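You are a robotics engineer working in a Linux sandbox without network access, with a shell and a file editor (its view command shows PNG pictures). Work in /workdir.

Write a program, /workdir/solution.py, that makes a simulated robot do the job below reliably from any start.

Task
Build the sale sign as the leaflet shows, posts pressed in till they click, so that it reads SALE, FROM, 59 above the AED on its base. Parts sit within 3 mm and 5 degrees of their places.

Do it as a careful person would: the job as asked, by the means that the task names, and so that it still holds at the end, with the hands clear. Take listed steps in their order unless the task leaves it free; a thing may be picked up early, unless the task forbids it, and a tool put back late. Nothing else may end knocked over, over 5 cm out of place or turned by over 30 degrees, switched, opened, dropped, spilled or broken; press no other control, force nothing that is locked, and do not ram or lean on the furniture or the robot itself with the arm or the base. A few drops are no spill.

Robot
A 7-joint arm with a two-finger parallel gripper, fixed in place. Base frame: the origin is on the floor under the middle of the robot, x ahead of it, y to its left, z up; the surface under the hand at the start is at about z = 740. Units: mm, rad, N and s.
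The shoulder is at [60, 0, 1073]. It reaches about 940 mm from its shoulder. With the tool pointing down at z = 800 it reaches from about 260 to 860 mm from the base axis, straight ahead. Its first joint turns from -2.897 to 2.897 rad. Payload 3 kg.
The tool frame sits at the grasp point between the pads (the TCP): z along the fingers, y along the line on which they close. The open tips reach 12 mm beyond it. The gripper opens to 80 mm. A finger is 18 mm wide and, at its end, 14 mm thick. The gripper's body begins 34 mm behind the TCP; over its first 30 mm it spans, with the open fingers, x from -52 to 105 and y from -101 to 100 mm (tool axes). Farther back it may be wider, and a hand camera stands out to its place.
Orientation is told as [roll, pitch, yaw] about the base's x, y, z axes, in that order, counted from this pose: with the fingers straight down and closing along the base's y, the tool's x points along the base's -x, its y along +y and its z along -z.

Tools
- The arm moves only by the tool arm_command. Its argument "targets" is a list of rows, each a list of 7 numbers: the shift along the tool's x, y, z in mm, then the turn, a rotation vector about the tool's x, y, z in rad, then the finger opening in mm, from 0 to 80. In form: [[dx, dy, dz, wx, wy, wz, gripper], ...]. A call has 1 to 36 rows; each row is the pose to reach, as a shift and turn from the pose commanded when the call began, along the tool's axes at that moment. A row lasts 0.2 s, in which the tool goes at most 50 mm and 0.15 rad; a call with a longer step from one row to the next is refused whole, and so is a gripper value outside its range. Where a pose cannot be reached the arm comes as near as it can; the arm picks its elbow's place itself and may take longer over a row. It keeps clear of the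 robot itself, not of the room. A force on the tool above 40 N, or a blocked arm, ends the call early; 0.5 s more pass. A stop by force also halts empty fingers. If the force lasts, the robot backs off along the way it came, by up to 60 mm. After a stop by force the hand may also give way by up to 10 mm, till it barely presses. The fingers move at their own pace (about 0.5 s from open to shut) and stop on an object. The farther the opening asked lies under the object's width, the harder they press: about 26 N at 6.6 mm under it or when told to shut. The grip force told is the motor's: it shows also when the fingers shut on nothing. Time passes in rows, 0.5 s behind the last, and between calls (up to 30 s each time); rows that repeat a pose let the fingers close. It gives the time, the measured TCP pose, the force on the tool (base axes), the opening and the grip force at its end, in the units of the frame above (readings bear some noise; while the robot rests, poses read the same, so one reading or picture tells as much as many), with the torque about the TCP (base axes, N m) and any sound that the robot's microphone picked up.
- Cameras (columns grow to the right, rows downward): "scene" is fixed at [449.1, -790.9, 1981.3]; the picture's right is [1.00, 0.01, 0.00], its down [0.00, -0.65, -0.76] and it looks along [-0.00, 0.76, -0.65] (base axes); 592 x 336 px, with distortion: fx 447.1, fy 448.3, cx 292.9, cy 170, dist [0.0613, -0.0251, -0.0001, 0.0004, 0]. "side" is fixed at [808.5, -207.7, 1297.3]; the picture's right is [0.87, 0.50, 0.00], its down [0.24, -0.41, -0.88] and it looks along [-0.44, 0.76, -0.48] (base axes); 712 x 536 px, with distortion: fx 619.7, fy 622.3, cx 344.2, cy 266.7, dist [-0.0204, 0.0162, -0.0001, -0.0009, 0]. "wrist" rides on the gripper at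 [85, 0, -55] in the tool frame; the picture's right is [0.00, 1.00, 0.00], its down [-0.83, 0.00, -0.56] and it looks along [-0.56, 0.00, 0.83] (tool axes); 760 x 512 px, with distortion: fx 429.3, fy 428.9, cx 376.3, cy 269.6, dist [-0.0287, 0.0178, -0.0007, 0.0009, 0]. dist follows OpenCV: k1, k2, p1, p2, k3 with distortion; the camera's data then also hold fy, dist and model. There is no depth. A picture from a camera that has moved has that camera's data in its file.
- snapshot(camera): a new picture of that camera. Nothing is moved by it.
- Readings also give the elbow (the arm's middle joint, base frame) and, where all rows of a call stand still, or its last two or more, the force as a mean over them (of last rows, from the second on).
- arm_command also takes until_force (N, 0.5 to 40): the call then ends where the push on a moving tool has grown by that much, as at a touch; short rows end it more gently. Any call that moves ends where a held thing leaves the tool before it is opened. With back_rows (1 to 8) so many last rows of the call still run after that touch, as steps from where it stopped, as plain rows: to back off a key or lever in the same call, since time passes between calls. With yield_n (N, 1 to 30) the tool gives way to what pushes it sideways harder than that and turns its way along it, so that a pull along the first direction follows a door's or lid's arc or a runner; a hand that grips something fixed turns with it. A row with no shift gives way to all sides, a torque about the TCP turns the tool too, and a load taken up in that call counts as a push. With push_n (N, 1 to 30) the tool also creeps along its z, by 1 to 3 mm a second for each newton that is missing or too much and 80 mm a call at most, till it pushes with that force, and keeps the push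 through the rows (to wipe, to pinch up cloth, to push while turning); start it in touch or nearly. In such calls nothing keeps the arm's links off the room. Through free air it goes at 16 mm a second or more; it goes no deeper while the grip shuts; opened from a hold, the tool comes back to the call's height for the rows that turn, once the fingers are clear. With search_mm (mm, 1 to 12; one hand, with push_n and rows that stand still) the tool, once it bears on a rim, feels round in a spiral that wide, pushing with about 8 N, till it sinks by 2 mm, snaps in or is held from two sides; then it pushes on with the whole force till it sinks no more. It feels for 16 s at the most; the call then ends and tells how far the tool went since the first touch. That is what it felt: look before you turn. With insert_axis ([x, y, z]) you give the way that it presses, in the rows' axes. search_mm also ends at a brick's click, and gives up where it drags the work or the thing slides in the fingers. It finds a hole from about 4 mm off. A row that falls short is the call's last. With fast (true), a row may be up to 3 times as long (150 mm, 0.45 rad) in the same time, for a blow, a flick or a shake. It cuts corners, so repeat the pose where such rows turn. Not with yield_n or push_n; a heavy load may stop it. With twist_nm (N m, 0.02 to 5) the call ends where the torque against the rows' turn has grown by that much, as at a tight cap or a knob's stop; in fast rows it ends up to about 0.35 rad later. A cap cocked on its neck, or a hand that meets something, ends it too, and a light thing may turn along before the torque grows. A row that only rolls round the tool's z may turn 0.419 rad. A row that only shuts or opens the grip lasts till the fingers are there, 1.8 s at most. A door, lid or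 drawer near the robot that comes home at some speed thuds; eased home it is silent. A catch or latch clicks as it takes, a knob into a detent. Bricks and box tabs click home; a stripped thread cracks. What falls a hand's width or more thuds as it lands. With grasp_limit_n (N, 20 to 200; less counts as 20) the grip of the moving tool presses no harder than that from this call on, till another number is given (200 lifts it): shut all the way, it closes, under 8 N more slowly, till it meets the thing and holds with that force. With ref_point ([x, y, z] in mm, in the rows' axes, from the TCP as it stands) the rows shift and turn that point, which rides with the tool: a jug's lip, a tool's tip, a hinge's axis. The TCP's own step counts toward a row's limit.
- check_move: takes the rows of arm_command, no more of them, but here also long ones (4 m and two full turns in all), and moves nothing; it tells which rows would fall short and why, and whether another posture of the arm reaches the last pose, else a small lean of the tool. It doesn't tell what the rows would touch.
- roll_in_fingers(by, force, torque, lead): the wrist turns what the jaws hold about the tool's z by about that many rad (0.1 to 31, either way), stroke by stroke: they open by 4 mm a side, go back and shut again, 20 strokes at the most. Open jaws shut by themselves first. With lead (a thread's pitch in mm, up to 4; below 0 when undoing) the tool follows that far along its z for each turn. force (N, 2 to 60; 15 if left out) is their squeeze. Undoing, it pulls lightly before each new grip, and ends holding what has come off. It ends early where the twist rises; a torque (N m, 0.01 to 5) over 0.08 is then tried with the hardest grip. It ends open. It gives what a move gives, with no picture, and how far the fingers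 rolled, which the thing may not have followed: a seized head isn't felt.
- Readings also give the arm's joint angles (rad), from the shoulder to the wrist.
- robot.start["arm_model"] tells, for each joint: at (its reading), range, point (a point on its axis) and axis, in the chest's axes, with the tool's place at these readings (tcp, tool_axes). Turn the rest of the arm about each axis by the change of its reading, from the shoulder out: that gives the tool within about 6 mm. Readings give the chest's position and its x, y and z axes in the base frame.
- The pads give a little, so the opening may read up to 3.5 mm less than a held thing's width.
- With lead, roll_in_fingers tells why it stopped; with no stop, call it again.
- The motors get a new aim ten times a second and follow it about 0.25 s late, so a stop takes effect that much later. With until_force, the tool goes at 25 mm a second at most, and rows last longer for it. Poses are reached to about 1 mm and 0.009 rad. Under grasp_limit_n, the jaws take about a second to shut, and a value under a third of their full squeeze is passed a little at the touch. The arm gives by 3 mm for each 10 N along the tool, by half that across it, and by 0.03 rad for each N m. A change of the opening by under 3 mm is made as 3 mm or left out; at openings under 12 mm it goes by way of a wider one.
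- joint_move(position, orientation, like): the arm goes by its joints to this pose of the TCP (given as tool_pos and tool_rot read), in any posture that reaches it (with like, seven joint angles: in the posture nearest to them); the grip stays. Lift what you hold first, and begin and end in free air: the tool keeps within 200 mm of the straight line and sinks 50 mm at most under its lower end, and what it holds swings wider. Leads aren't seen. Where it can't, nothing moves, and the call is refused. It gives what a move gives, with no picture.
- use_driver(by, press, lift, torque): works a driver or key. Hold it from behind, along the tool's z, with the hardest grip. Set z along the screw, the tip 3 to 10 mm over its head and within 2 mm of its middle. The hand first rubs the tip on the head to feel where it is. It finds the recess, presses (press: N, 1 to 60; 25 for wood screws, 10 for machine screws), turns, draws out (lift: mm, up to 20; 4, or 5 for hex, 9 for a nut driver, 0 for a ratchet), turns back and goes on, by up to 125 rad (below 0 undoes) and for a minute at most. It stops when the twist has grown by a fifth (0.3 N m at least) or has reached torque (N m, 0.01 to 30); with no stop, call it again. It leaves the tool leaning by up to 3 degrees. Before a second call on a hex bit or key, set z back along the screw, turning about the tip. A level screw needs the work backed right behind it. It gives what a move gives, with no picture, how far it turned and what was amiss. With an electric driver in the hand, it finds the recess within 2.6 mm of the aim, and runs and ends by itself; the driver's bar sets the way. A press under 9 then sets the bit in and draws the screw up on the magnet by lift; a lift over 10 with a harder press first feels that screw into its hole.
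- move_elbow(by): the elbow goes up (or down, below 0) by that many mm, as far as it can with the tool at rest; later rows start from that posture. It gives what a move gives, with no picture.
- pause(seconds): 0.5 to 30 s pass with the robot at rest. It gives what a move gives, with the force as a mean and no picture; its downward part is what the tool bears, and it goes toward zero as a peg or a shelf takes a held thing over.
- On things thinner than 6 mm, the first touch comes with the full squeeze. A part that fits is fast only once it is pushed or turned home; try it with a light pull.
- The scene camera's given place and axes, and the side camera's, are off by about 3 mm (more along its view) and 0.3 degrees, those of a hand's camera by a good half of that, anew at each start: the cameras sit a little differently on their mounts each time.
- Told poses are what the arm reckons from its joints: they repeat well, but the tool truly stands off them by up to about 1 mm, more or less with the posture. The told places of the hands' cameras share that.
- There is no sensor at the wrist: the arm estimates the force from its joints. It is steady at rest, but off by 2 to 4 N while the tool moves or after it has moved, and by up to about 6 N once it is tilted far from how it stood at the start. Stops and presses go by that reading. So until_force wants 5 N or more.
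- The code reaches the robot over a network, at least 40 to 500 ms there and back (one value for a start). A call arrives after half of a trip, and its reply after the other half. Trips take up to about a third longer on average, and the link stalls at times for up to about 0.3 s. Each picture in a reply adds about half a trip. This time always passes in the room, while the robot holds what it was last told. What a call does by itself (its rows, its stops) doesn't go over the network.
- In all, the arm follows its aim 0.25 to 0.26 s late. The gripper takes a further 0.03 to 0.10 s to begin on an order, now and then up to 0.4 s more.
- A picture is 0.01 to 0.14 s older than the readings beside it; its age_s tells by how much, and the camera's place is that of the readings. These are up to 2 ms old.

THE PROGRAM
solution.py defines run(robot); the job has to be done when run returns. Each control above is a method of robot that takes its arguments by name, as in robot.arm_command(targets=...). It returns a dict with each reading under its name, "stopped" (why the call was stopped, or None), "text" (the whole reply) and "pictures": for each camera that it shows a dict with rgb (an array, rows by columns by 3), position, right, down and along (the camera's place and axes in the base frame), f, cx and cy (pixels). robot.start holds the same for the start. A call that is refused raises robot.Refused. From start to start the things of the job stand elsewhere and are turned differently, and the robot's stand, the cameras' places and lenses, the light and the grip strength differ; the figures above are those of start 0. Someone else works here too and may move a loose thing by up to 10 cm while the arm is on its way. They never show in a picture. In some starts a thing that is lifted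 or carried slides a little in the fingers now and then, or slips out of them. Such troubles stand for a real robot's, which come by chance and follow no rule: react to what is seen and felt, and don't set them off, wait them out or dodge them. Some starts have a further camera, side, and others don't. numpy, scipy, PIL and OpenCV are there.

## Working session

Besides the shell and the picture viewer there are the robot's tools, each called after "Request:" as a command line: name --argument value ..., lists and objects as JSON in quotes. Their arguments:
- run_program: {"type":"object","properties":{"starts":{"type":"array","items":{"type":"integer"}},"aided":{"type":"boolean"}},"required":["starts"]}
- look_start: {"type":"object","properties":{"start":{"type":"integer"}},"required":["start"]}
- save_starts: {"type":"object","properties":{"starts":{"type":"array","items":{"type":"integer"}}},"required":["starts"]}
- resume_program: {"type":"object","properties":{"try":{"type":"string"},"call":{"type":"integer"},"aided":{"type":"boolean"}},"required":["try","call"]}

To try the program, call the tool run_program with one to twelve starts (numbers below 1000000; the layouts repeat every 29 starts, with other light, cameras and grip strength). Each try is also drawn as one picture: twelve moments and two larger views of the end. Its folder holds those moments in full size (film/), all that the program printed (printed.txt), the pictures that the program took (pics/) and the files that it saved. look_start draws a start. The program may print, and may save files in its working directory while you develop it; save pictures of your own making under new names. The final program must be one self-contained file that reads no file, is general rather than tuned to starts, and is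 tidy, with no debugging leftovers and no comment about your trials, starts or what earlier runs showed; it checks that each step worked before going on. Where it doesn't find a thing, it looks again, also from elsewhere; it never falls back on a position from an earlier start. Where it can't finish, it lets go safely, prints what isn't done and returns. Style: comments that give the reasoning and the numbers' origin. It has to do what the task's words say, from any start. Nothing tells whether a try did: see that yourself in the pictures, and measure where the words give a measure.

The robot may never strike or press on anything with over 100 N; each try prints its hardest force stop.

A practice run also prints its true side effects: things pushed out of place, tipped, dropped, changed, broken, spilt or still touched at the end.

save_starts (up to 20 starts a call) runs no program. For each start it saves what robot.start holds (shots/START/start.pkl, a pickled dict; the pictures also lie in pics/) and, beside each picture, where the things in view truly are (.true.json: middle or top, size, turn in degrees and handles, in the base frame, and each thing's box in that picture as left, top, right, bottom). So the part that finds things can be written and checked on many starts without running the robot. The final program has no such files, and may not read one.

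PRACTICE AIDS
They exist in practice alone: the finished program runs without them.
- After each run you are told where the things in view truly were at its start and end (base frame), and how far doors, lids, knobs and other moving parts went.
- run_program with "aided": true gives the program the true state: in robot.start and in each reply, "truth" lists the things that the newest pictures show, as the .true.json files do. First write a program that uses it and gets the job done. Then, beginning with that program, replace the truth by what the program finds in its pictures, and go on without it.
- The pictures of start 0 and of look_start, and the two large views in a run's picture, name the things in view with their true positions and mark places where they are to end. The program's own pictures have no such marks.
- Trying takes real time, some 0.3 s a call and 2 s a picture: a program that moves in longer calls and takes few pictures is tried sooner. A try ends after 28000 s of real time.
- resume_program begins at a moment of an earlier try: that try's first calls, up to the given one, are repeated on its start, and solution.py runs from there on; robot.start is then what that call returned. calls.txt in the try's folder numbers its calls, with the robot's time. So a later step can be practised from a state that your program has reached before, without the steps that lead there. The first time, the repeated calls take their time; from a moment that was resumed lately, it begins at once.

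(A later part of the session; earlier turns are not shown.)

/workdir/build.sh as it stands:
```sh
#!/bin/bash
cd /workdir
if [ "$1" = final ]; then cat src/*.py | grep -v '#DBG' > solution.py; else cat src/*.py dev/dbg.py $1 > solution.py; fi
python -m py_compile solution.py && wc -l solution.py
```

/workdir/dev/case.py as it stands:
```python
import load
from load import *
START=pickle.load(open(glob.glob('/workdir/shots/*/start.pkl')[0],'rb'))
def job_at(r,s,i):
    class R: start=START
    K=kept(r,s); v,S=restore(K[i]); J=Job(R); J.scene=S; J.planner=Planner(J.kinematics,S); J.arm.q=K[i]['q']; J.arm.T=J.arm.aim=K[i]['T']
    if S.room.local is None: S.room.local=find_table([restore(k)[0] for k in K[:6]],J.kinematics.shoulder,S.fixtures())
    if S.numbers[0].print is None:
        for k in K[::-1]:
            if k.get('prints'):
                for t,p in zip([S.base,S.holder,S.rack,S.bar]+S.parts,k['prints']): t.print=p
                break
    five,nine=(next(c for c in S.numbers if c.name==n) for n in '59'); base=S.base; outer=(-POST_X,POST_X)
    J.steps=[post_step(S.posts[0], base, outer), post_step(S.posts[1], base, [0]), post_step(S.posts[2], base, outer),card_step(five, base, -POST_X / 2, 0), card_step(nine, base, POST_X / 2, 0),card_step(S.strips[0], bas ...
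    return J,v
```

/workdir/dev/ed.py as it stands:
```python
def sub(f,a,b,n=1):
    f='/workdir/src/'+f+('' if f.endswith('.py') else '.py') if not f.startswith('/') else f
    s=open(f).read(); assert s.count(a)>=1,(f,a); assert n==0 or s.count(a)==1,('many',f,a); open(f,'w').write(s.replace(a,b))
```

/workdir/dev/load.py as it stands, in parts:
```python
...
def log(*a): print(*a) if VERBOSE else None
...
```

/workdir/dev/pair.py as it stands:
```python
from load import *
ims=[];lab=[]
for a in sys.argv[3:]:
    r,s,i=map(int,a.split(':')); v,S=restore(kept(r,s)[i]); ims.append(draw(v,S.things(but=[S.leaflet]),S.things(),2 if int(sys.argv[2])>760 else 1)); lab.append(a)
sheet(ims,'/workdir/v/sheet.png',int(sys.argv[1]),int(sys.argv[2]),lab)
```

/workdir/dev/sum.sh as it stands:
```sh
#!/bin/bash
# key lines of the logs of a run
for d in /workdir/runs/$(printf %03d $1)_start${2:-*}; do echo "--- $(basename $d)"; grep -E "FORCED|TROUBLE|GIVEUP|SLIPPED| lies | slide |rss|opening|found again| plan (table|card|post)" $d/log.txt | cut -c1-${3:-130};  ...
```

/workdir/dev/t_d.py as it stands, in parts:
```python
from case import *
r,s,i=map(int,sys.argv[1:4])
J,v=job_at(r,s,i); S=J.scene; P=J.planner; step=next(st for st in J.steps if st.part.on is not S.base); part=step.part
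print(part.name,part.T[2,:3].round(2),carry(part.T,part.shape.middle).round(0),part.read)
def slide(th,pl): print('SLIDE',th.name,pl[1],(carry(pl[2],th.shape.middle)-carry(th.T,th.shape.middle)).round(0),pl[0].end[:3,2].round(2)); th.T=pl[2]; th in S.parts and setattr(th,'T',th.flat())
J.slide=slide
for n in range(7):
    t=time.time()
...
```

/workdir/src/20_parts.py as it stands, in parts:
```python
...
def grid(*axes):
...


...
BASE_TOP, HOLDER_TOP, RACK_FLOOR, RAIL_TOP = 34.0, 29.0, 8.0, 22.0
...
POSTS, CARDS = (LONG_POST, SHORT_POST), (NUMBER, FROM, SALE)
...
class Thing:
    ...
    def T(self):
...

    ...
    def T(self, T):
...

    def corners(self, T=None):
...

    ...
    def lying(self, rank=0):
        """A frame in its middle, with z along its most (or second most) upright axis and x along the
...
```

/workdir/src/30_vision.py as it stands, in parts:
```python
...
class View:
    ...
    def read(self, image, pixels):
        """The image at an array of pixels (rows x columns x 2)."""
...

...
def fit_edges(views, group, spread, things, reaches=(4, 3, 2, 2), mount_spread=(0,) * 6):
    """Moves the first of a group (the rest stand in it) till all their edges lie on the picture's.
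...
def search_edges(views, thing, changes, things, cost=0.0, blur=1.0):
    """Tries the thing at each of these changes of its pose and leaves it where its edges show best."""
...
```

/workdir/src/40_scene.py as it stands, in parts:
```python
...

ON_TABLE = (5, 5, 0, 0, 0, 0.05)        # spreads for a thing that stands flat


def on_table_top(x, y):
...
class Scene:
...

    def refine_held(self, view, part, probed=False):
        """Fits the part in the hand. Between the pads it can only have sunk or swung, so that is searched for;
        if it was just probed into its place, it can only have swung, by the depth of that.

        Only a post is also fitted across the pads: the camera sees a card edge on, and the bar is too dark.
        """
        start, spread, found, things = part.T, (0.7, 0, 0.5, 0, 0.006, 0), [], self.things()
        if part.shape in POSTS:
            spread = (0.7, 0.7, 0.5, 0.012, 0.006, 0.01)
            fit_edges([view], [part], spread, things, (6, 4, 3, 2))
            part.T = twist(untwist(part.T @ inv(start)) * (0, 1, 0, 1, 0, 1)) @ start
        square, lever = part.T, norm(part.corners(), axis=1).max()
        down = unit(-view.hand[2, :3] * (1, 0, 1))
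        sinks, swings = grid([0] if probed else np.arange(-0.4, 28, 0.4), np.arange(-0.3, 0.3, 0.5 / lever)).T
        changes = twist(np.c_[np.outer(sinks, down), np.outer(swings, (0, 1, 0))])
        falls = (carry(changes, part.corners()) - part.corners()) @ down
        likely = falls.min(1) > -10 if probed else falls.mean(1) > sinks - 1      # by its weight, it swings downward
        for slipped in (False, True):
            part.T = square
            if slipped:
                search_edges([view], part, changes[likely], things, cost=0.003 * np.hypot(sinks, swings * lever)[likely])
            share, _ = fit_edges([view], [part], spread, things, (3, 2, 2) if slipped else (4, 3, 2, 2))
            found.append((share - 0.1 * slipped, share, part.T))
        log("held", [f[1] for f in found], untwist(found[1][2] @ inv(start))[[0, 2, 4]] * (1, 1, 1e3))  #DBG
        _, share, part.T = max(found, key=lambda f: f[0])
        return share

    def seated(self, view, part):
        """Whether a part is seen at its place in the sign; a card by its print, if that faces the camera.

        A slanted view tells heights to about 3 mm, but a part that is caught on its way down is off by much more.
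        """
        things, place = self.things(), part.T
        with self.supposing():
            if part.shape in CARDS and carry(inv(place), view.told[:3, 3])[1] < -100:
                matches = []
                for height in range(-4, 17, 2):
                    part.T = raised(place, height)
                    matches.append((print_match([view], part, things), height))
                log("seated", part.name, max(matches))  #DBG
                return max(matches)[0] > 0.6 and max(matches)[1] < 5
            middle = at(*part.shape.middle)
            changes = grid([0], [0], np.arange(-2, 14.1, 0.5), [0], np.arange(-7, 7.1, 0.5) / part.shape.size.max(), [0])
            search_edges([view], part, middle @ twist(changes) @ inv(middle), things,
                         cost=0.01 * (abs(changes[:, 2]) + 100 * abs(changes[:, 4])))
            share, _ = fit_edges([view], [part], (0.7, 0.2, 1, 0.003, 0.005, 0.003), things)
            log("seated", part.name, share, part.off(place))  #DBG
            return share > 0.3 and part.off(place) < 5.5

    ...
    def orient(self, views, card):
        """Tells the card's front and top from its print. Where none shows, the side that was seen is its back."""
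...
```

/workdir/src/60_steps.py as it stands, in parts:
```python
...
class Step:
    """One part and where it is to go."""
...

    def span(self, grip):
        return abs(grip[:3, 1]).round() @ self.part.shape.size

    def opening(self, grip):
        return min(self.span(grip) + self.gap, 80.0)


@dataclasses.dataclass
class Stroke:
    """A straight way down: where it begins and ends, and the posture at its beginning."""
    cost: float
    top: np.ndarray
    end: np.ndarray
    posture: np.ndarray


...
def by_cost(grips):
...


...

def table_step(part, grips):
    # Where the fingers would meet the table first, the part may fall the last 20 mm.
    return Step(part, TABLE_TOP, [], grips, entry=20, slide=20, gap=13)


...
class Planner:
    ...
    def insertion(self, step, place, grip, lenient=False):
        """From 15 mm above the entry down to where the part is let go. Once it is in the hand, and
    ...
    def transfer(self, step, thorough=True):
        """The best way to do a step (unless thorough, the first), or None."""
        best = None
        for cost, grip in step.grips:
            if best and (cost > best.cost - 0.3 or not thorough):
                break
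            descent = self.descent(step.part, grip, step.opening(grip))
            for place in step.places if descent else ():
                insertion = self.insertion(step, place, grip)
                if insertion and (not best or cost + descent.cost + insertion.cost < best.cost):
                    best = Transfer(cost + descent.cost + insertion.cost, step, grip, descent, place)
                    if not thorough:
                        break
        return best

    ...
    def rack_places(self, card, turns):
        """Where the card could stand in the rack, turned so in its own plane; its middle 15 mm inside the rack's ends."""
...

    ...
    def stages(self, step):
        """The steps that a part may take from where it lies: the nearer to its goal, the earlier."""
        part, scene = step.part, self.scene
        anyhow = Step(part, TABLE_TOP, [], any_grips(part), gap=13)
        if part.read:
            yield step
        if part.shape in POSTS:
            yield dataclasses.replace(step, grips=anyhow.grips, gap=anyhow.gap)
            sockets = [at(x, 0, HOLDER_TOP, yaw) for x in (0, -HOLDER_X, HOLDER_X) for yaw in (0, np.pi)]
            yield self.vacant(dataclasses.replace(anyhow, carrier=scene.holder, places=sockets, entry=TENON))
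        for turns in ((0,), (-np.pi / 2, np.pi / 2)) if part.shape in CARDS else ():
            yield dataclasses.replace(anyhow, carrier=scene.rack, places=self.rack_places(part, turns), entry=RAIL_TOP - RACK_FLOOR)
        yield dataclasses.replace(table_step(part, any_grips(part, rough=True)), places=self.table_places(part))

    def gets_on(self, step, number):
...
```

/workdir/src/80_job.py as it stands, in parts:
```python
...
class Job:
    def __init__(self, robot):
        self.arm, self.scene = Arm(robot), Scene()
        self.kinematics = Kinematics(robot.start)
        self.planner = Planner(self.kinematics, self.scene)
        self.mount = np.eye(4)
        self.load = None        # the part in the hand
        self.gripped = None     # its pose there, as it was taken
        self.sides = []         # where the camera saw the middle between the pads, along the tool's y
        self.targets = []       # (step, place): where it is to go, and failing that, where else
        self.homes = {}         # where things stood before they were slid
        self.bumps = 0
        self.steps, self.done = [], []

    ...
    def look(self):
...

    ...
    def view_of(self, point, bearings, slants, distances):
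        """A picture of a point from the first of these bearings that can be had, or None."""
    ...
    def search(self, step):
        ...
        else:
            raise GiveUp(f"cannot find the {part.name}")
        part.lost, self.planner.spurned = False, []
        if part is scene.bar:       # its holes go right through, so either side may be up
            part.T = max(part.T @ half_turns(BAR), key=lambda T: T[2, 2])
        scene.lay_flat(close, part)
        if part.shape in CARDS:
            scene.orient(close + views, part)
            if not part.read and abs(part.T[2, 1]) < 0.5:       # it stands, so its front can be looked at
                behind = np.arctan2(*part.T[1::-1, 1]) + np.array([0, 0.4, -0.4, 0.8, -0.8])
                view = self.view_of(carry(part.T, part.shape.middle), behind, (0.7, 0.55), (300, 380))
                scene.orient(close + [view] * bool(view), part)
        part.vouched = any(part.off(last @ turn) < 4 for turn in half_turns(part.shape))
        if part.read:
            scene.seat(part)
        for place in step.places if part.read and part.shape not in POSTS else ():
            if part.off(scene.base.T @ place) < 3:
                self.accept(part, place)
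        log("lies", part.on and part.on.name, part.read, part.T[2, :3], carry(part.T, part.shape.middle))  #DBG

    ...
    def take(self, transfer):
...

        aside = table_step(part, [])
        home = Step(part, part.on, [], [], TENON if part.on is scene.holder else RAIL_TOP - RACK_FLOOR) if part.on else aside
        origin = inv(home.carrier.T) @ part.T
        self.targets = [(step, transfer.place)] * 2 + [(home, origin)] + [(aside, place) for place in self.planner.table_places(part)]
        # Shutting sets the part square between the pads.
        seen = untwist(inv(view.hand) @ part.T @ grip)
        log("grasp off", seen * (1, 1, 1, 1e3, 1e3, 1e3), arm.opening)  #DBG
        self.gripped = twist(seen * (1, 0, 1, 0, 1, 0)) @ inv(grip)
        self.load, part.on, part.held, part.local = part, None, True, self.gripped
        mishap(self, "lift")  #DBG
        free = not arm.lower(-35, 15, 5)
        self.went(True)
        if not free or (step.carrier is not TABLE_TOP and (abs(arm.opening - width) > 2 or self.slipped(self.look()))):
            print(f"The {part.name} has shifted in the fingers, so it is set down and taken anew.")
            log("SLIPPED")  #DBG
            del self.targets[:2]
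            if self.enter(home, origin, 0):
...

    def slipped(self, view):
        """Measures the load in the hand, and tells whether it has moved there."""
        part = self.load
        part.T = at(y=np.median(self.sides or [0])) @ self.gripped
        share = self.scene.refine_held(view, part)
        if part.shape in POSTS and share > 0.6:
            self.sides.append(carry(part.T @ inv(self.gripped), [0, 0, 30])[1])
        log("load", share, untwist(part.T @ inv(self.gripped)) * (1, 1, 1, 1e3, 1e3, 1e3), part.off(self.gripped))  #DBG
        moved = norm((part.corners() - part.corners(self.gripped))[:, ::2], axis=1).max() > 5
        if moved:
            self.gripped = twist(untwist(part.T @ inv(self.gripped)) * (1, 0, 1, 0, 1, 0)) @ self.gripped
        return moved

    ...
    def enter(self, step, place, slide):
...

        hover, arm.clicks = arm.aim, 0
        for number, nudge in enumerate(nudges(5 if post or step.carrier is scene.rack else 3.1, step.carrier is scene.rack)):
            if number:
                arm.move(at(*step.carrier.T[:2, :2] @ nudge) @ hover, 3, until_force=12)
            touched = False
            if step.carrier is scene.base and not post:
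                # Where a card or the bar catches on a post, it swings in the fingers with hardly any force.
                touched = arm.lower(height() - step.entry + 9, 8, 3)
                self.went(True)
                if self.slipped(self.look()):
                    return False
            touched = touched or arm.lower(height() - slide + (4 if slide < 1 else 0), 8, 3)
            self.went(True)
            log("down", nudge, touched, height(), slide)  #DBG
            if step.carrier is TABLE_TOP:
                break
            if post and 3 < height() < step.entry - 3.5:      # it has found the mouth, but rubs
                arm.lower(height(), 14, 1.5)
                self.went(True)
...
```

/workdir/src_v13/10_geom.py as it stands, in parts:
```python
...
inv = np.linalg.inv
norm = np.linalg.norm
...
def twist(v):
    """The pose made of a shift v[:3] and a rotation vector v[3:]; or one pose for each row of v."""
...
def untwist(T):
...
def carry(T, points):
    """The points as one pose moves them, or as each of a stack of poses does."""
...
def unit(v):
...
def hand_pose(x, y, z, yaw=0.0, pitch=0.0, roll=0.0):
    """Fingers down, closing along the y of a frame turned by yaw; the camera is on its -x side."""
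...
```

```bash
cd /workdir/dev; cat > e.py <<'E'
from ed import sub
import re
s=open('/workdir/src/40_scene.py').read()
a=s.index('    def refine_held'); b=s.index('    def seated')
s=s[:a]+'''    def refine_held(self, view, part, undo, probed):
        """Fits the part in the hand. Between the pads it can only have sunk or swung, so that is searched for:
        downward from how it was taken (undo leads back there); or, if it was just probed into its place, upward.

        Only a post is also fitted across the pads: the camera sees a card edge on, and the bar is too dark.
        """
        start, spread, found, things = part.T, (0.7, 0, 0.5, 0, 0.006, 0), [], self.things()
        if part.shape in POSTS:
            spread = (0.7, 0.7, 0.5, 0.012, 0.006, 0.01)
            fit_edges([view], [part], spread, things, (6, 4, 3, 2))
            part.T = twist(untwist(part.T @ inv(start)) * (0, 1, 0, 1, 0, 1)) @ start
        square, lever, down = part.T, norm(part.corners(), axis=1).max(), unit(-view.hand[2, :3] * (1, 0, 1))
        sinks, swings = grid([0] if probed else np.arange(-0.4, 28, 0.4), np.arange(-0.3, 0.3, 0.5 / lever)).T
        changes = twist(np.c_[np.outer(sinks, down), np.outer(swings, (0, 1, 0))])
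        falls = (carry(changes, part.corners()) - part.corners()) @ down
        likely = falls.min(1) > -PROBE - 1 if probed else falls.mean(1) > sinks - 1
        for slipped in (False, True):
            part.T = undo @ square if slipped and not probed else square
            if slipped:
                search_edges([view], part, changes[likely], things, cost=0.003 * np.hypot(sinks, swings * lever)[likely])
            share, _ = fit_edges([view], [part], spread, things, (3, 2, 2) if slipped else (4, 3, 2, 2))
            found.append((share - 0.1 * slipped, share, part.T))
        log("held", [f[1] for f in found], untwist(found[1][2] @ inv(start))[[0, 2, 4]] * (1, 1, 1e3))  #DBG
        _, share, part.T = max(found, key=lambda f: f[0])
        return share

'''+s[b:]
open('/workdir/src/40_scene.py','w').write(s)
sub('40_scene','''# spreads for a thing that stands flat
''','''# spreads for a thing that stands flat
PROBE = 9.0                             # how deep a card or the bar is first tried in its place: well past the chamfers
''')
sub('80_job','''        self.gripped = None     # its pose there, as it was taken
''','''        self.taken = None       # its pose there as it was taken,
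        self.gripped = None     # and after the slips that were seen since
''')
sub('80_job','''        self.gripped = twist(seen * (1, 0, 1, 0, 1, 0)) @ inv(grip)
''','''        self.gripped = self.taken = twist(seen * (1, 0, 1, 0, 1, 0)) @ inv(grip)
''')
sub('80_job','''    def slipped(self, view):''','''    def slipped(self, view, probed=False):''')
sub('80_job','''self.scene.refine_held(view, part)''','''self.scene.refine_held(view, part, self.taken @ inv(self.gripped), probed)''')
sub('80_job','''step.entry + 9, 8, 3)''','''step.entry + PROBE, 8, 3)''')
sub('80_job','''                if self.slipped(self.look()):
                    return False''','''                if self.slipped(self.look(), probed=True):
                    return False''')
sub('80_job','''            if not part.read and abs(part.T[2, 1]) < 0.5:       # it stands, so its front can be looked at
                behind = np.arctan2(*part.T[1::-1, 1]) + np.array([0, 0.4, -0.4, 0.8, -0.8])
                view = self.view_of(carry(part.T, part.shape.middle), behind, (0.7, 0.55), (300, 380))
                scene.orient(close + [view] * bool(view), part)
''','''            facing = np.arctan2(*part.T[1::-1, 1]) + np.array([0, 0.4, -0.4, 0.8, -0.8])
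            for bearings in (facing, facing + np.pi):
                if not part.read and abs(part.T[2, 1]) < 0.5:       # it stands, so either face can be looked at
                    view = self.view_of(carry(part.T, part.shape.middle), bearings, (0.7, 0.55), (300, 380))
                    close += [view] * bool(view)
                    scene.orient(close, part)
''')
E
python e.py; python pair.py 3 640 27:28:40 27:28:41 27:28:42 27:2:45 27:2:46 27:2:47; grep -E " lies |FORCED" ../runs/027_start28/log.txt ../runs/027_start2/log.txt | head -5
```

```text
../runs/027_start28/log.txt:  209 #36 FORCED DROP 0.27 [405.1 625.4 1047.7]
../runs/027_start28/log.txt:  244 #42 lies None True [0.61 -0.80 -0.00] [390.6 614.9 770.9]
../runs/027_start2/log.txt:  301 #41 FORCED DROP 0.53 [358.2 564.3 1113.4]
../runs/027_start2/log.txt:  340 #47 lies None False [0.62 0.79 0.00] [307.6 647.9 769.8]
../runs/027_start2/log.txt:  441 #55 lies None False [-0.62 0.78 0.00] [176.2 603.8 770.4]
```

View /workdir/v/sheet.png

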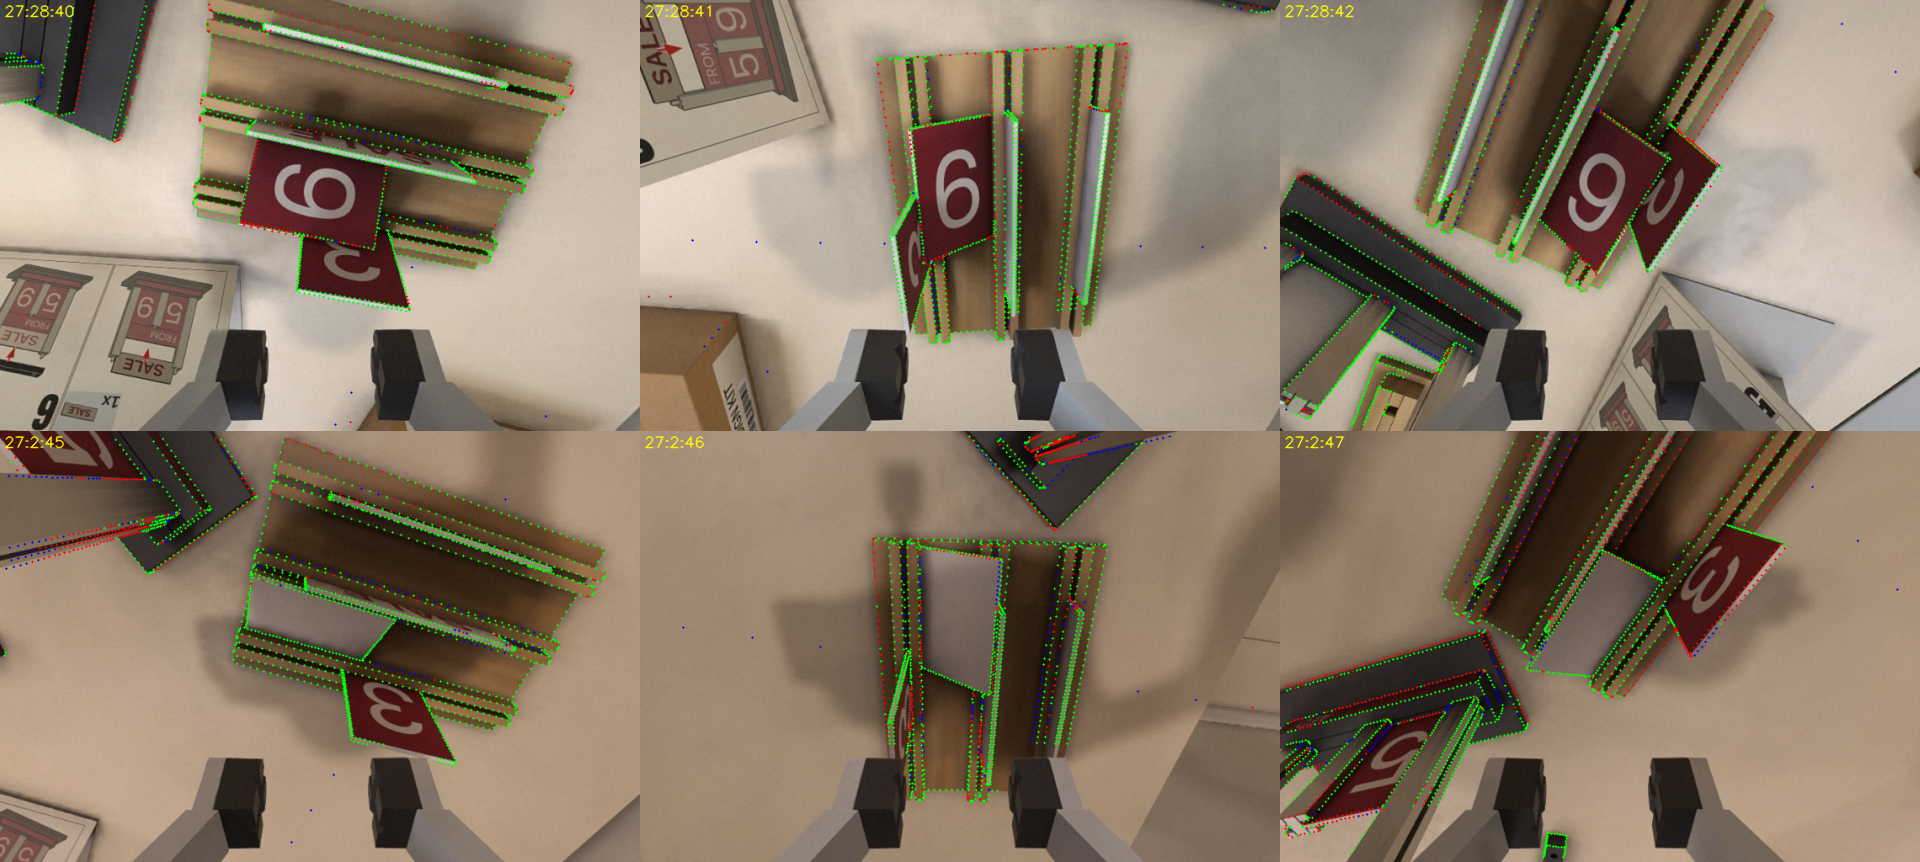

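```bash
cd /workdir; ./build.sh; cat > dev/judge.py <<'E'
# checks the true end state that was pasted from a reply: not available in files, so this uses the logs for a summary
import sys,glob,re
for d in sorted(glob.glob('/workdir/runs/%03d_start*'%int(sys.argv[1])),key=lambda d:int(d.split('start')[-1])):
    L=open(d+'/log.txt').read()
    sw=[(m[1],m[2]) for m in re.finditer(r'#(\d+) load [\d.]+ \[.*\] ([\d.]+)',L) if float(m[2])>5]
    print(d.split('start')[-1],L.split('\n')[-2].split()[0],'s; moved',sw,'nudges',len(re.findall(r'down \[(?!0.00 0.00)',L)),'thuds',L.count('thud'))
E
```

```text
2309 solution.py
```

Request:
run_program --starts '[52,53,54,55,56,57,58,59,60,61,62,63]'

```text
start 52: the program ran to its end; ended at 455 s after 263 calls; force stops 0; side effects: none; picture: runs/029_start52/film.png
truly, at the start (base frame, mm): sign base middle [362.0, 433.0, 757.0], turned -34.0 degrees; number nine card middle [226.0, 759.0, 798.0], turned -79.0 degrees; number five card middle [259.0, 592.0, 798.0], turned -79.0 degrees; red word strip middle [122.0, 641.0, 768.0], turned -79.0 degrees; white word strip middle [181.0, 653.0, 773.0], turned -79.0 degrees; black top bar middle [477.0, 65.0, 748.0], turned 100.0 degrees; long post middle [658.0, 316.0, 862.0], turned -49.0 degrees; short post middle [618.0, 361.0, 809.0], turned -49.0 degrees; long post middle [698.0, 271.0, 862.0], turned -49.0 degrees; post holder middle [658.0, 316.0, 754.0], turned -49.0 degrees
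truly, at the end (base frame, mm): sign base middle [363.0, 433.0, 757.0], turned -34.0 degrees; number nine card middle [396.0, 410.0, 824.0], turned -35.0 degrees; number five card middle [329.0, 455.0, 824.0], turned -34.0 degrees; red word strip middle [363.0, 433.0, 894.0], turned -35.0 degrees; white word strip middle [363.0, 433.0, 939.0], turned -34.0 degrees; black top bar middle [363.0, 433.0, 974.0], turned -34.0 degrees; long post middle [430.0, 386.0, 868.0], turned 146.0 degrees; short post middle [363.0, 433.0, 814.0], turned -34.0 degrees; long post middle [295.0, 479.0, 868.0], turned -34.0 degrees
Trying again: the top bar slipped out of the fingers.
The sign is built.

start 53: the program ran to its end; ended at 545 s after 277 calls; force stops 0; side effects: none; picture: runs/029_start53/film.png
truly, at the start (base frame, mm): sign base middle [476.0, 515.0, 757.0], turned 121.0 degrees; number nine card middle [288.0, 817.0, 798.0], turned -63.0 degrees; number five card middle [367.0, 666.0, 798.0], turned -63.0 degrees; red word strip middle [221.0, 675.0, 768.0], turned -63.0 degrees; white word strip middle [275.0, 703.0, 773.0], turned -63.0 degrees; black top bar middle [612.0, 568.0, 748.0], turned 136.0 degrees; long post middle [634.0, 327.0, 862.0], turned -9.0 degrees; short post middle [575.0, 336.0, 809.0], turned -9.0 degrees; long post middle [694.0, 318.0, 862.0], turned -9.0 degrees
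truly, at the end (base frame, mm): sign base middle [476.0, 515.0, 757.0], turned 121.0 degrees; number nine card middle [456.0, 550.0, 824.0], turned 121.0 degrees; number five card middle [497.0, 480.0, 824.0], turned 121.0 degrees; red word strip middle [477.0, 514.0, 894.0], turned 121.0 degrees; white word strip middle [476.0, 515.0, 939.0], turned 121.0 degrees; black top bar middle [476.0, 514.0, 974.0], turned 121.0 degrees; long post middle [518.0, 445.0, 868.0], turned 121.0 degrees; short post middle [476.0, 515.0, 814.0], turned -60.0 degrees; long post middle [435.0, 585.0, 868.0], turned 122.0 degrees; sale sign leaflet middle [745.0, 634.0, 873.0], turned -43.0 degrees; number three card middle [318.0, 727.0, 798.0], turned -63.0 degrees
The sign is built.

start 54: the program ran to its end; ended at 389 s after 224 calls; force stops 0; side effects: none; picture: runs/029_start54/film.png
truly, at the start (base frame, mm): sign base middle [466.0, 259.0, 757.0], turned -11.0 degrees; number nine card middle [541.0, 594.0, 798.0], turned -74.0 degrees; number five card middle [588.0, 431.0, 798.0], turned -74.0 degrees; red word strip middle [447.0, 468.0, 768.0], turned -74.0 degrees; white word strip middle [505.0, 485.0, 773.0], turned -74.0 degrees; black top bar middle [507.0, 62.0, 748.0], turned -83.0 degrees; long post middle [697.0, 87.0, 862.0], turned -93.0 degrees; short post middle [701.0, 147.0, 809.0], turned -93.0 degrees; long post middle [694.0, 27.0, 862.0], turned -93.0 degrees; post holder middle [697.0, 87.0, 754.0], turned -93.0 degrees
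truly, at the end (base frame, mm): sign base middle [466.0, 259.0, 757.0], turned -11.0 degrees; number nine card middle [506.0, 252.0, 824.0], turned -11.0 degrees; number five card middle [426.0, 267.0, 824.0], turned -12.0 degrees; red word strip middle [466.0, 260.0, 894.0], turned -11.0 degrees; white word strip middle [467.0, 260.0, 939.0], turned -11.0 degrees; black top bar middle [466.0, 260.0, 974.0], turned -11.0 degrees; long post middle [547.0, 244.0, 868.0], turned 169.0 degrees; short post middle [466.0, 259.0, 814.0], turned -11.0 degrees; long post middle [386.0, 275.0, 868.0], turned -11.0 degrees; post holder middle [697.0, 87.0, 754.0], turned -93.0 degrees
The sign is built.

start 55: the program ran to its end; ended at 447 s after 254 calls; force stops 0; side effects: none; picture: runs/029_start55/film.png
truly, at the start (base frame, mm): sign base middle [404.0, 596.0, 757.0], turned -135.0 degrees; number nine card middle [165.0, 764.0, 798.0], turned -72.0 degrees; number five card middle [218.0, 602.0, 798.0], turned -72.0 degrees; red word strip middle [76.0, 635.0, 768.0], turned -72.0 degrees; white word strip middle [133.0, 653.0, 773.0], turned -72.0 degrees; black top bar middle [397.0, 247.0, 748.0], turned -73.0 degrees; long post middle [636.0, 348.0, 862.0], turned -59.0 degrees; short post middle [605.0, 400.0, 809.0], turned -59.0 degrees; long post middle [667.0, 297.0, 862.0], turned -59.0 degrees; number three card middle [192.0, 683.0, 798.0], turned -72.0 degrees; card rack middle [132.0, 664.0, 751.0], turned -72.0 degrees
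truly, at the end (base frame, mm): sign base middle [404.0, 596.0, 757.0], turned -135.0 degrees; number nine card middle [375.0, 566.0, 824.0], turned -136.0 degrees; number five card middle [433.0, 624.0, 824.0], turned -135.0 degrees; red word strip middle [404.0, 595.0, 894.0], turned -135.0 degrees; white word strip middle [404.0, 595.0, 939.0], turned -136.0 degrees; black top bar middle [404.0, 595.0, 974.0], turned 45.0 degrees; long post middle [346.0, 538.0, 868.0], turned -136.0 degrees; short post middle [404.0, 596.0, 814.0], turned -135.0 degrees; long post middle [462.0, 653.0, 868.0], turned -136.0 degrees; number three card middle [191.0, 683.0, 798.0], turned -72.0 degrees; card rack middle [132.0, 663.0, 751.0], turned -72.0 degrees; sale sign leaflet middle [648.0, 719.0, 873.0], turned -49.0 degrees
Trying again: the 5 slipped out of the fingers.
The sign is built.

start 56: the program ran to its end; ended at 534 s after 270 calls; force stops 0; side effects: none; picture: runs/029_start56/film.png
truly, at the start (base frame, mm): sign base middle [360.0, 484.0, 757.0], turned -153.0 degrees; number nine card middle [222.0, 852.0, 798.0], turned -65.0 degrees; number five card middle [295.0, 699.0, 798.0], turned -65.0 degrees; red word strip middle [150.0, 713.0, 768.0], turned -65.0 degrees; white word strip middle [204.0, 739.0, 773.0], turned -65.0 degrees; black top bar middle [472.0, 340.0, 748.0], turned -146.0 degrees; long post middle [670.0, 416.0, 862.0], turned -55.0 degrees; short post middle [636.0, 466.0, 809.0], turned -55.0 degrees; long post middle [704.0, 367.0, 862.0], turned -55.0 degrees
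truly, at the end (base frame, mm): sign base middle [360.0, 484.0, 757.0], turned -153.0 degrees; number nine card middle [324.0, 465.0, 824.0], turned -153.0 degrees; number five card middle [396.0, 503.0, 824.0], turned -153.0 degrees; red word strip middle [360.0, 483.0, 894.0], turned -152.0 degrees; white word strip middle [360.0, 483.0, 939.0], turned -153.0 degrees; black top bar middle [360.0, 484.0, 974.0], turned 28.0 degrees; long post middle [287.0, 446.0, 868.0], turned -152.0 degrees; short post middle [360.0, 484.0, 814.0], turned -153.0 degrees; long post middle [432.0, 521.0, 868.0], turned 28.0 degrees; number three card middle [248.0, 759.0, 798.0], turned -65.0 degrees; card rack middle [192.0, 732.0, 751.0], turned -65.0 degrees
The sign is built.

start 57: the program ran to its end; ended at 376 s after 222 calls; force stops 0; side effects: none; picture: runs/029_start57/film.png
truly, at the start (base frame, mm): sign base middle [450.0, 408.0, 757.0], turned 36.0 degrees; number nine card middle [318.0, 711.0, 798.0], turned -41.0 degrees; number five card middle [448.0, 601.0, 798.0], turned -41.0 degrees; red word strip middle [309.0, 554.0, 768.0], turned -41.0 degrees; white word strip middle [348.0, 600.0, 773.0], turned -41.0 degrees; black top bar middle [548.0, 157.0, 748.0], turned -180.0 degrees; long post middle [628.0, 307.0, 862.0], turned -42.0 degrees; short post middle [583.0, 346.0, 809.0], turned -42.0 degrees; long post middle [673.0, 267.0, 862.0], turned -42.0 degrees
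truly, at the end (base frame, mm): sign base middle [450.0, 408.0, 757.0], turned 36.0 degrees; number nine card middle [484.0, 432.0, 824.0], turned 36.0 degrees; number five card middle [416.0, 383.0, 824.0], turned 36.0 degrees; red word strip middle [450.0, 408.0, 894.0], turned 36.0 degrees; white word strip middle [450.0, 408.0, 939.0], turned 36.0 degrees; black top bar middle [451.0, 408.0, 974.0], turned 36.0 degrees; long post middle [384.0, 360.0, 868.0], turned 36.0 degrees; short post middle [450.0, 408.0, 814.0], turned -144.0 degrees; long post middle [516.0, 455.0, 868.0], turned 36.0 degrees; post holder middle [628.0, 306.0, 754.0], turned -41.0 degrees
The sign is built.

start 58: the program ran to its end; ended at 586 s after 301 calls; force stops 0; side effects: none; picture: runs/029_start58/film.png
truly, at the start (base frame, mm): sign base middle [337.0, 422.0, 757.0], turned 48.0 degrees; number nine card middle [284.0, 840.0, 798.0], turned -28.0 degrees; number five card middle [433.0, 759.0, 798.0], turned -28.0 degrees; red word strip middle [308.0, 684.0, 768.0], turned -28.0 degrees; white word strip middle [337.0, 737.0, 773.0], turned -28.0 degrees; black top bar middle [407.0, 265.0, 748.0], turned -11.0 degrees; long post middle [638.0, 362.0, 862.0], turned -20.0 degrees; short post middle [581.0, 383.0, 809.0], turned -20.0 degrees; long post middle [694.0, 342.0, 862.0], turned -20.0 degrees
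truly, at the end (base frame, mm): sign base middle [337.0, 422.0, 757.0], turned 48.0 degrees; number nine card middle [365.0, 452.0, 824.0], turned 48.0 degrees; number five card middle [310.0, 392.0, 824.0], turned 48.0 degrees; red word strip middle [337.0, 422.0, 894.0], turned 48.0 degrees; white word strip middle [338.0, 422.0, 939.0], turned 48.0 degrees; black top bar middle [337.0, 423.0, 974.0], turned 48.0 degrees; long post middle [392.0, 483.0, 868.0], turned 48.0 degrees; short post middle [337.0, 422.0, 814.0], turned 48.0 degrees; long post middle [283.0, 361.0, 868.0], turned 48.0 degrees; post holder middle [637.0, 361.0, 754.0], turned -20.0 degrees
The second long post has shifted in the fingers, so it is set down and taken anew.
Trying again: the 5 slipped out of the fingers.
The sign is built.

start 59: the program ran to its end; ended at 457 s after 226 calls; force stops 0; side effects: none; picture: runs/029_start59/film.png
truly, at the start (base frame, mm): sign base middle [434.0, 387.0, 757.0], turned -172.0 degrees; number nine card middle [227.0, 774.0, 798.0], turned -13.0 degrees; number five card middle [393.0, 736.0, 798.0], turned -13.0 degrees; red word strip middle [292.0, 631.0, 768.0], turned -13.0 degrees; white word strip middle [305.0, 689.0, 773.0], turned -13.0 degrees; black top bar middle [572.0, 537.0, 748.0], turned 119.0 degrees; long post middle [713.0, 281.0, 862.0], turned -76.0 degrees; short post middle [699.0, 339.0, 809.0], turned -76.0 degrees; long post middle [727.0, 223.0, 862.0], turned -76.0 degrees
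truly, at the end (base frame, mm): sign base middle [434.0, 387.0, 757.0], turned -172.0 degrees; number nine card middle [394.0, 381.0, 824.0], turned -171.0 degrees; number five card middle [475.0, 393.0, 824.0], turned -172.0 degrees; red word strip middle [434.0, 387.0, 894.0], turned -172.0 degrees; white word strip middle [435.0, 387.0, 939.0], turned -172.0 degrees; black top bar middle [434.0, 387.0, 974.0], turned 8.0 degrees; long post middle [515.0, 399.0, 868.0], turned 9.0 degrees; short post middle [434.0, 387.0, 814.0], turned 8.0 degrees; long post middle [354.0, 375.0, 868.0], turned -171.0 degrees; number three card middle [310.0, 755.0, 798.0], turned -13.0 degrees; card rack middle [296.0, 694.0, 751.0], turned -13.0 degrees; sale sign leaflet middle [767.0, 628.0, 873.0], turned -49.0 degrees
The sign is built.

start 60: the program ran to its end; ended at 485 s after 287 calls; force stops 0; side effects: none; picture: runs/029_start60/film.png
truly, at the start (base frame, mm): sign base middle [386.0, 454.0, 757.0], turned -79.0 degrees; number nine card middle [237.0, 832.0, 798.0], turned -38.0 degrees; number five card middle [370.0, 727.0, 798.0], turned -38.0 degrees; red word strip middle [234.0, 675.0, 768.0], turned -38.0 degrees; white word strip middle [271.0, 722.0, 773.0], turned -38.0 degrees; black top bar middle [701.0, 601.0, 748.0], turned 147.0 degrees; long post middle [676.0, 370.0, 862.0], turned -74.0 degrees; short post middle [660.0, 428.0, 809.0], turned -74.0 degrees; long post middle [693.0, 312.0, 862.0], turned -74.0 degrees; number three card middle [304.0, 779.0, 798.0], turned -38.0 degrees; card rack middle [265.0, 730.0, 751.0], turned -38.0 degrees
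truly, at the end (base frame, mm): sign base middle [386.0, 454.0, 757.0], turned -79.0 degrees; number nine card middle [394.0, 413.0, 824.0], turned -79.0 degrees; number five card middle [378.0, 494.0, 824.0], turned -79.0 degrees; red word strip middle [386.0, 455.0, 894.0], turned -79.0 degrees; white word strip middle [386.0, 455.0, 939.0], turned -79.0 degrees; black top bar middle [387.0, 454.0, 974.0], turned -79.0 degrees; long post middle [402.0, 374.0, 868.0], turned 101.0 degrees; short post middle [386.0, 454.0, 814.0], turned -79.0 degrees; long post middle [370.0, 534.0, 868.0], turned 101.0 degrees
The sign is built.

start 61: the program ran to its end; ended at 532 s after 268 calls; force stops 0; side effects: none; picture: runs/029_start61/film.png
truly, at the start (base frame, mm): sign base middle [508.0, 559.0, 757.0], turned 42.0 degrees; number nine card middle [281.0, 832.0, 798.0], turned -40.0 degrees; number five card middle [411.0, 723.0, 798.0], turned -40.0 degrees; red word strip middle [274.0, 675.0, 768.0], turned -40.0 degrees; white word strip middle [312.0, 721.0, 773.0], turned -40.0 degrees; black top bar middle [527.0, 333.0, 748.0], turned -30.0 degrees; long post middle [693.0, 424.0, 862.0], turned -52.0 degrees; short post middle [656.0, 471.0, 809.0], turned -52.0 degrees; long post middle [730.0, 377.0, 862.0], turned -52.0 degrees; post holder middle [693.0, 424.0, 754.0], turned -52.0 degrees
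truly, at the end (base frame, mm): sign base middle [498.0, 547.0, 757.0], turned 42.0 degrees; number nine card middle [527.0, 574.0, 824.0], turned 42.0 degrees; number five card middle [468.0, 520.0, 824.0], turned 42.0 degrees; red word strip middle [497.0, 547.0, 894.0], turned 43.0 degrees; white word strip middle [498.0, 547.0, 939.0], turned 43.0 degrees; black top bar middle [498.0, 547.0, 974.0], turned -137.0 degrees; long post middle [438.0, 492.0, 868.0], turned 43.0 degrees; short post middle [498.0, 547.0, 814.0], turned -137.0 degrees; long post middle [558.0, 602.0, 868.0], turned -137.0 degrees; post holder middle [693.0, 424.0, 754.0], turned -52.0 degrees; sale sign leaflet middle [657.0, 745.0, 873.0], turned -47.0 degrees
The 9 has shifted in the fingers, so it is set down and taken anew.
The sign is built.

start 62: the program ran to its end; ended at 438 s after 229 calls; force stops 0; side effects: none; picture: runs/029_start62/film.png
truly, at the start (base frame, mm): sign base middle [507.0, 499.0, 757.0], turned 148.0 degrees; number nine card middle [129.0, 687.0, 798.0], turned -17.0 degrees; number five card middle [291.0, 636.0, 798.0], turned -17.0 degrees; red word strip middle [182.0, 539.0, 768.0], turned -17.0 degrees; white word strip middle [200.0, 597.0, 773.0], turned -17.0 degrees; black top bar middle [581.0, 177.0, 748.0], turned -72.0 degrees; long post middle [730.0, 373.0, 862.0], turned -38.0 degrees; short post middle [683.0, 410.0, 809.0], turned -38.0 degrees; long post middle [777.0, 336.0, 862.0], turned -38.0 degrees
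truly, at the end (base frame, mm): sign base middle [507.0, 499.0, 757.0], turned 148.0 degrees; number nine card middle [472.0, 521.0, 824.0], turned 148.0 degrees; number five card middle [542.0, 477.0, 824.0], turned 148.0 degrees; red word strip middle [507.0, 499.0, 894.0], turned 148.0 degrees; white word strip middle [506.0, 499.0, 939.0], turned 148.0 degrees; black top bar middle [506.0, 499.0, 974.0], turned 148.0 degrees; long post middle [576.0, 456.0, 868.0], turned -32.0 degrees; short post middle [507.0, 499.0, 814.0], turned -32.0 degrees; long post middle [438.0, 542.0, 868.0], turned 148.0 degrees; sale sign leaflet middle [780.0, 607.0, 873.0], turned -50.0 degrees
The sign is built.

start 63: the program ran to its end; ended at 387 s after 232 calls; force stops 0; side effects: none; picture: runs/029_start63/film.png
truly, at the start (base frame, mm): sign base middle [389.0, 493.0, 757.0], turned -129.0 degrees; number nine card middle [187.0, 745.0, 798.0], turned -54.0 degrees; number five card middle [286.0, 607.0, 798.0], turned -54.0 degrees; red word strip middle [141.0, 595.0, 768.0], turned -54.0 degrees; white word strip middle [190.0, 630.0, 773.0], turned -54.0 degrees; black top bar middle [576.0, 605.0, 748.0], turned 91.0 degrees; long post middle [529.0, 333.0, 862.0], turned -72.0 degrees; short post middle [510.0, 390.0, 809.0], turned -72.0 degrees; long post middle [548.0, 276.0, 862.0], turned -72.0 degrees
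truly, at the end (base frame, mm): sign base middle [389.0, 493.0, 757.0], turned -129.0 degrees; number nine card middle [363.0, 461.0, 824.0], turned -129.0 degrees; number five card middle [415.0, 524.0, 824.0], turned -129.0 degrees; red word strip middle [390.0, 493.0, 894.0], turned -129.0 degrees; white word strip middle [389.0, 492.0, 939.0], turned -129.0 degrees; black top bar middle [389.0, 492.0, 974.0], turned 51.0 degrees; long post middle [338.0, 430.0, 868.0], turned -129.0 degrees; short post middle [389.0, 493.0, 814.0], turned -129.0 degrees; long post middle [441.0, 556.0, 868.0], turned 51.0 degrees; number three card middle [237.0, 676.0, 798.0], turned -54.0 degrees; card rack middle [187.0, 640.0, 751.0], turned -54.0 degrees
The sign is built.
```

```bash
cd /workdir; cp -r src src_v29; python dev/judge.py 29; dev/sum.sh 29 '*' 110 | grep -v rss
```

```text
52 455 s; moved [] nudges 0 thuds 1
53 544 s; moved [] nudges 0 thuds 0
54 389 s; moved [] nudges 0 thuds 0
55 447 s; moved [('29', '15.63')] nudges 0 thuds 1
56 534 s; moved [] nudges 0 thuds 0
57 376 s; moved [] nudges 0 thuds 0
58 585 s; moved [('23', '8.90')] nudges 0 thuds 1
59 457 s; moved [] nudges 0 thuds 0
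60 484 s; moved [] nudges 0 thuds 0
61 531 s; moved [('39', '12.42')] nudges 0 thuds 0
62 437 s; moved [] nudges 0 thuds 0
63 386 s; moved [] nudges 0 thuds 0
--- 029_start52
  377 #62 TROUBLE the top bar slipped out of the fingers
  409 #68 lies None True [0.00 0.00 1.00] [487.3 69.0 748.0]
--- 029_start53
   63 #10 slide top bar [18.0 -108.0 0.00] 0 [0.12 0.21 -0.97]
   89 #11 found again top bar [0.70 3.35 0.00]
   89 #11 slide top bar [0.00 -18.0 0.00] 44 [0.00 0.00 -1.00]
  115 #13 found again top bar [0.55 0.42 0.00]
  287 #38 slide card rack [-42.0 -56.0 0.00] 38 [0.00 0.00 -1.00]
  318 #40 found again card rack [1.82 1.08 0.00]
  506 #68 slide card rack [28.0 38.5 0.00] 38 [0.00 0.00 -1.00]
  537 #70 found again card rack [1.01 0.26 0.00]
--- 029_start54
--- 029_start55
  203 #29 TROUBLE the 5 slipped out of the fingers
  236 #35 lies None True [0.17 0.00 0.99] [426.2 611.6 920.3]
--- 029_start56
  253 #37 slide card rack [-42.0 -70.0 0.00] 38 [0.00 0.00 -1.00]
  292 #39 found again card rack [-0.09 0.02 0.00]
  489 #67 slide card rack [31.3 52.6 0.00] 38 [0.00 0.00 -1.00]
  526 #69 found again card rack [-0.44 -0.23 0.00]
--- 029_start57
--- 029_start58
  159 #23 SLIPPED
  205 #30 slide card rack [-42.0 -70.0 0.00] 38 [0.00 0.00 -1.00]
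  236 #32 found again card rack [-0.91 -1.58 0.00]
  258 #35 TROUBLE the 5 slipped out of the fingers
  299 #41 lies card rack True [0.00 -0.10 0.99] [390.2 691.2 797.7]
  543 #79 slide card rack [31.9 54.1 0.00] 38 [0.00 0.00 -1.00]
  578 #81 found again card rack [-1.53 -2.46 0.00]
--- 029_start59
--- 029_start60
   64 #10 slide top bar [-36.0 -54.0 0.00] 0 [0.42 0.24 -0.88]
   93 #11 found again top bar [1.01 7.81 0.00]
  249 #36 slide card rack [-28.0 -56.0 0.00] 38 [0.00 0.00 -1.00]
  274 #38 found again card rack [-0.24 -2.35 0.00]
  455 #71 slide card rack [19.2 39.0 0.00] 38 [0.00 0.00 -1.00]
  478 #73 found again card rack [-0.06 -2.59 0.00]
--- 029_start61
   68 #10 slide base [-14.0 -14.0 0.00] 60 [0.00 0.00 -1.00]
   89 #12 found again base [3.40 2.37 0.00]
  256 #34 slide card rack [-28.0 -56.0 0.00] 38 [0.00 0.00 -1.00]
  290 #36 found again card rack [-0.15 -0.03 0.00]
  307 #39 SLIPPED
  492 #68 slide card rack [21.0 43.9 0.00] 38 [0.00 0.00 -1.00]
  524 #70 found again card rack [-0.88 0.74 0.00]
--- 029_start62
--- 029_start63
```

```bash
cd /workdir/dev; cat > e.py <<'E'
from ed import sub
sub('60_steps','''    def span(self, grip):
        return abs(grip[:3, 1]).round() @ self.part.shape.size

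    def opening(self, grip):
        return min(self.span(grip) + self.gap, 80.0)
''','''    def span(self, grip):
        return self.part.shape.size[abs(grip[:3, 1]).argmax()]

    def askew(self, grip):
        """Of a card that is pinched across its thickness: the angle between it and the pads."""
        return np.arccos(min(abs(grip[1, 1]), 1)) * (self.span(grip) < 4)

    def opening(self, grip):
        return min(self.span(grip) + self.gap + 24 * np.tan(self.askew(grip)), 80.0)

    def settled(self, grip):
        """The grip once the part is lifted: a pinched card then stands square between the pads."""
        axis = np.cross(grip[:3, 1], (0, grip[1, 1], 0)) @ grip[:3, :3]
        return grip @ twist(np.r_[0, 0, 0, unit(axis) * self.askew(grip)])
''')
sub('60_steps','''def table_step(part, grips):''','''def leaning_pinches(card):
    """Grips on the upper edge of a card that leans so far that the hand cannot lean with it."""
    grips = []
    for rank in (0, 1):
        frame, half = card.lying(rank)
        up = (card.T @ frame)[2, :3]
        lean = -np.arctan2(up[1], up[2])
        if half[1] < 2 and up[2] > 0.35 and abs(lean) > 0.25:
            for roll, x, tilt, flip in grid(np.array([0.5, 1]) * np.clip(lean, -0.75, 0.75), np.linspace(9 - half[0], half[0] - 9, 5),
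                                            (0, -0.4, 0.4, -0.8, 0.8), (0, np.pi)):
                grips.append((2 + 2 * abs(roll) + 0.3 * abs(tilt),
                              frame @ twist([x, 0, half[2] - 10, roll, 0, 0]) @ hand_pose(0, 0, 5, flip, tilt)))
    return grips


def table_step(part, grips):''')
sub('60_steps','''                insertion = self.insertion(step, place, grip)
                if insertion and (not best''','''                insertion = self.insertion(step, place, step.settled(grip))
                if insertion and (not best''')
sub('60_steps','''        for turns in ((0,), (-np.pi / 2, np.pi / 2)) if part.shape in CARDS else ():
            yield dataclasses.replace(anyhow, carrier=scene.rack, places=self.rack_places(part, turns), entry=RAIL_TOP - RACK_FLOOR)
''','''        for turns in ((0,), (-np.pi / 2, np.pi / 2)) if part.shape in CARDS else ():
            yield Step(part, scene.rack, self.rack_places(part, turns), by_cost(anyhow.grips + leaning_pinches(part)),
                       entry=RAIL_TOP - RACK_FLOOR, gap=anyhow.gap)
''')
E
python e.py; python t_d.py 27 28 42; python t_d.py 27 2 47; sed -n '/^def room/,/^class Kin/p' ../src/50_plan.py; grep -n "HAND" ../src/50_plan.py | head -5
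```

```text
9 [-0.59  0.81  0.  ] [390. 615. 770.] True
SLIDE card rack 38 [-98. -84.   0.] [ 0.  0. -1.]
  t 10.313612937927246
card rack 0 3.61 [-29.   3.  70.] take [-0.13 -0.14 -0.98] put [ 0.44  0.52 -0.73] [-58.  62.  43.] [-1.  0.  0.] t 5.5
card rack 0 4.64 [-23.   0.  70.] take [ 0.3  -0.25 -0.92] put [ 0.7  -0.6  -0.39] [-86.  62.   8.] [0. 0. 1.] t 0.7
base 0 1.35 [ 4. -0. 93.] take [ 0.  0. -1.] put [ 0.  0. -1.] [41.  0. 34.] [0. 0. 1.] t 0.6
9 [-0.62 -0.78  0.01] [307. 648. 770.] True
card rack 3 6.93 [-29.  -3.  30.] take [ 0.08  0.12 -0.99] put [-0.42 -0.54 -0.73] [158.  62.  43.] [-1.  0.  0.] t 11.2
table 0 1.73 [-20.   0.  50.] take [-0.  0. -1.] put [ 0.  0. -1.] [647.  60.  35.] [-1.  0.  0.] t 13.6
card rack 0 1.74 [-31.   0.  70.] take [-0.51 -0.51 -0.7 ] put [-0.55  0.43 -0.72] [-108.  -62.    8.] [0. 0. 1.] t 2.1
base 0 2.0 [ 4. -0. 93.] take [ 0.  0. -1.] put [ 0.  0. -1.] [41.  0. 34.] [0. 0. 1.] t 1.5
def room(poses, points, things):
    """For each pose, the least distance of points that ride with it from the things."""
    return distance(carry(np.array(poses), points), things, 30).min(1)


def hand_room(poses, opening, things):
    """Room left once the hand is given 4 mm and the fingers, which have to come close, 1 mm."""
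    things = things + [TABLE_TOP]
    return np.minimum(room(poses, HAND, things) - 4, room(poses, skin(finger_boxes(opening), 6), things) - 1)


def line(A, B, step=20.0):
    """Poses from A to B, both included."""
    change = untwist(inv(A) @ B)
    count = int(max(norm(change[:3]), norm(change[3:]) * 150) / step) + 2
    return [A @ twist(change * share) for share in np.linspace(0, 1, count)]


class Kinematics:
6:HAND = skin([box(21, 103, (-34, -66)), box(29, 103, (-66, -105)), box(38, 95, (-105, -150)),   # body
35:    return np.minimum(room(poses, HAND, things) - 4, room(poses, skin(finger_boxes(opening), 6), things) - 1)
```

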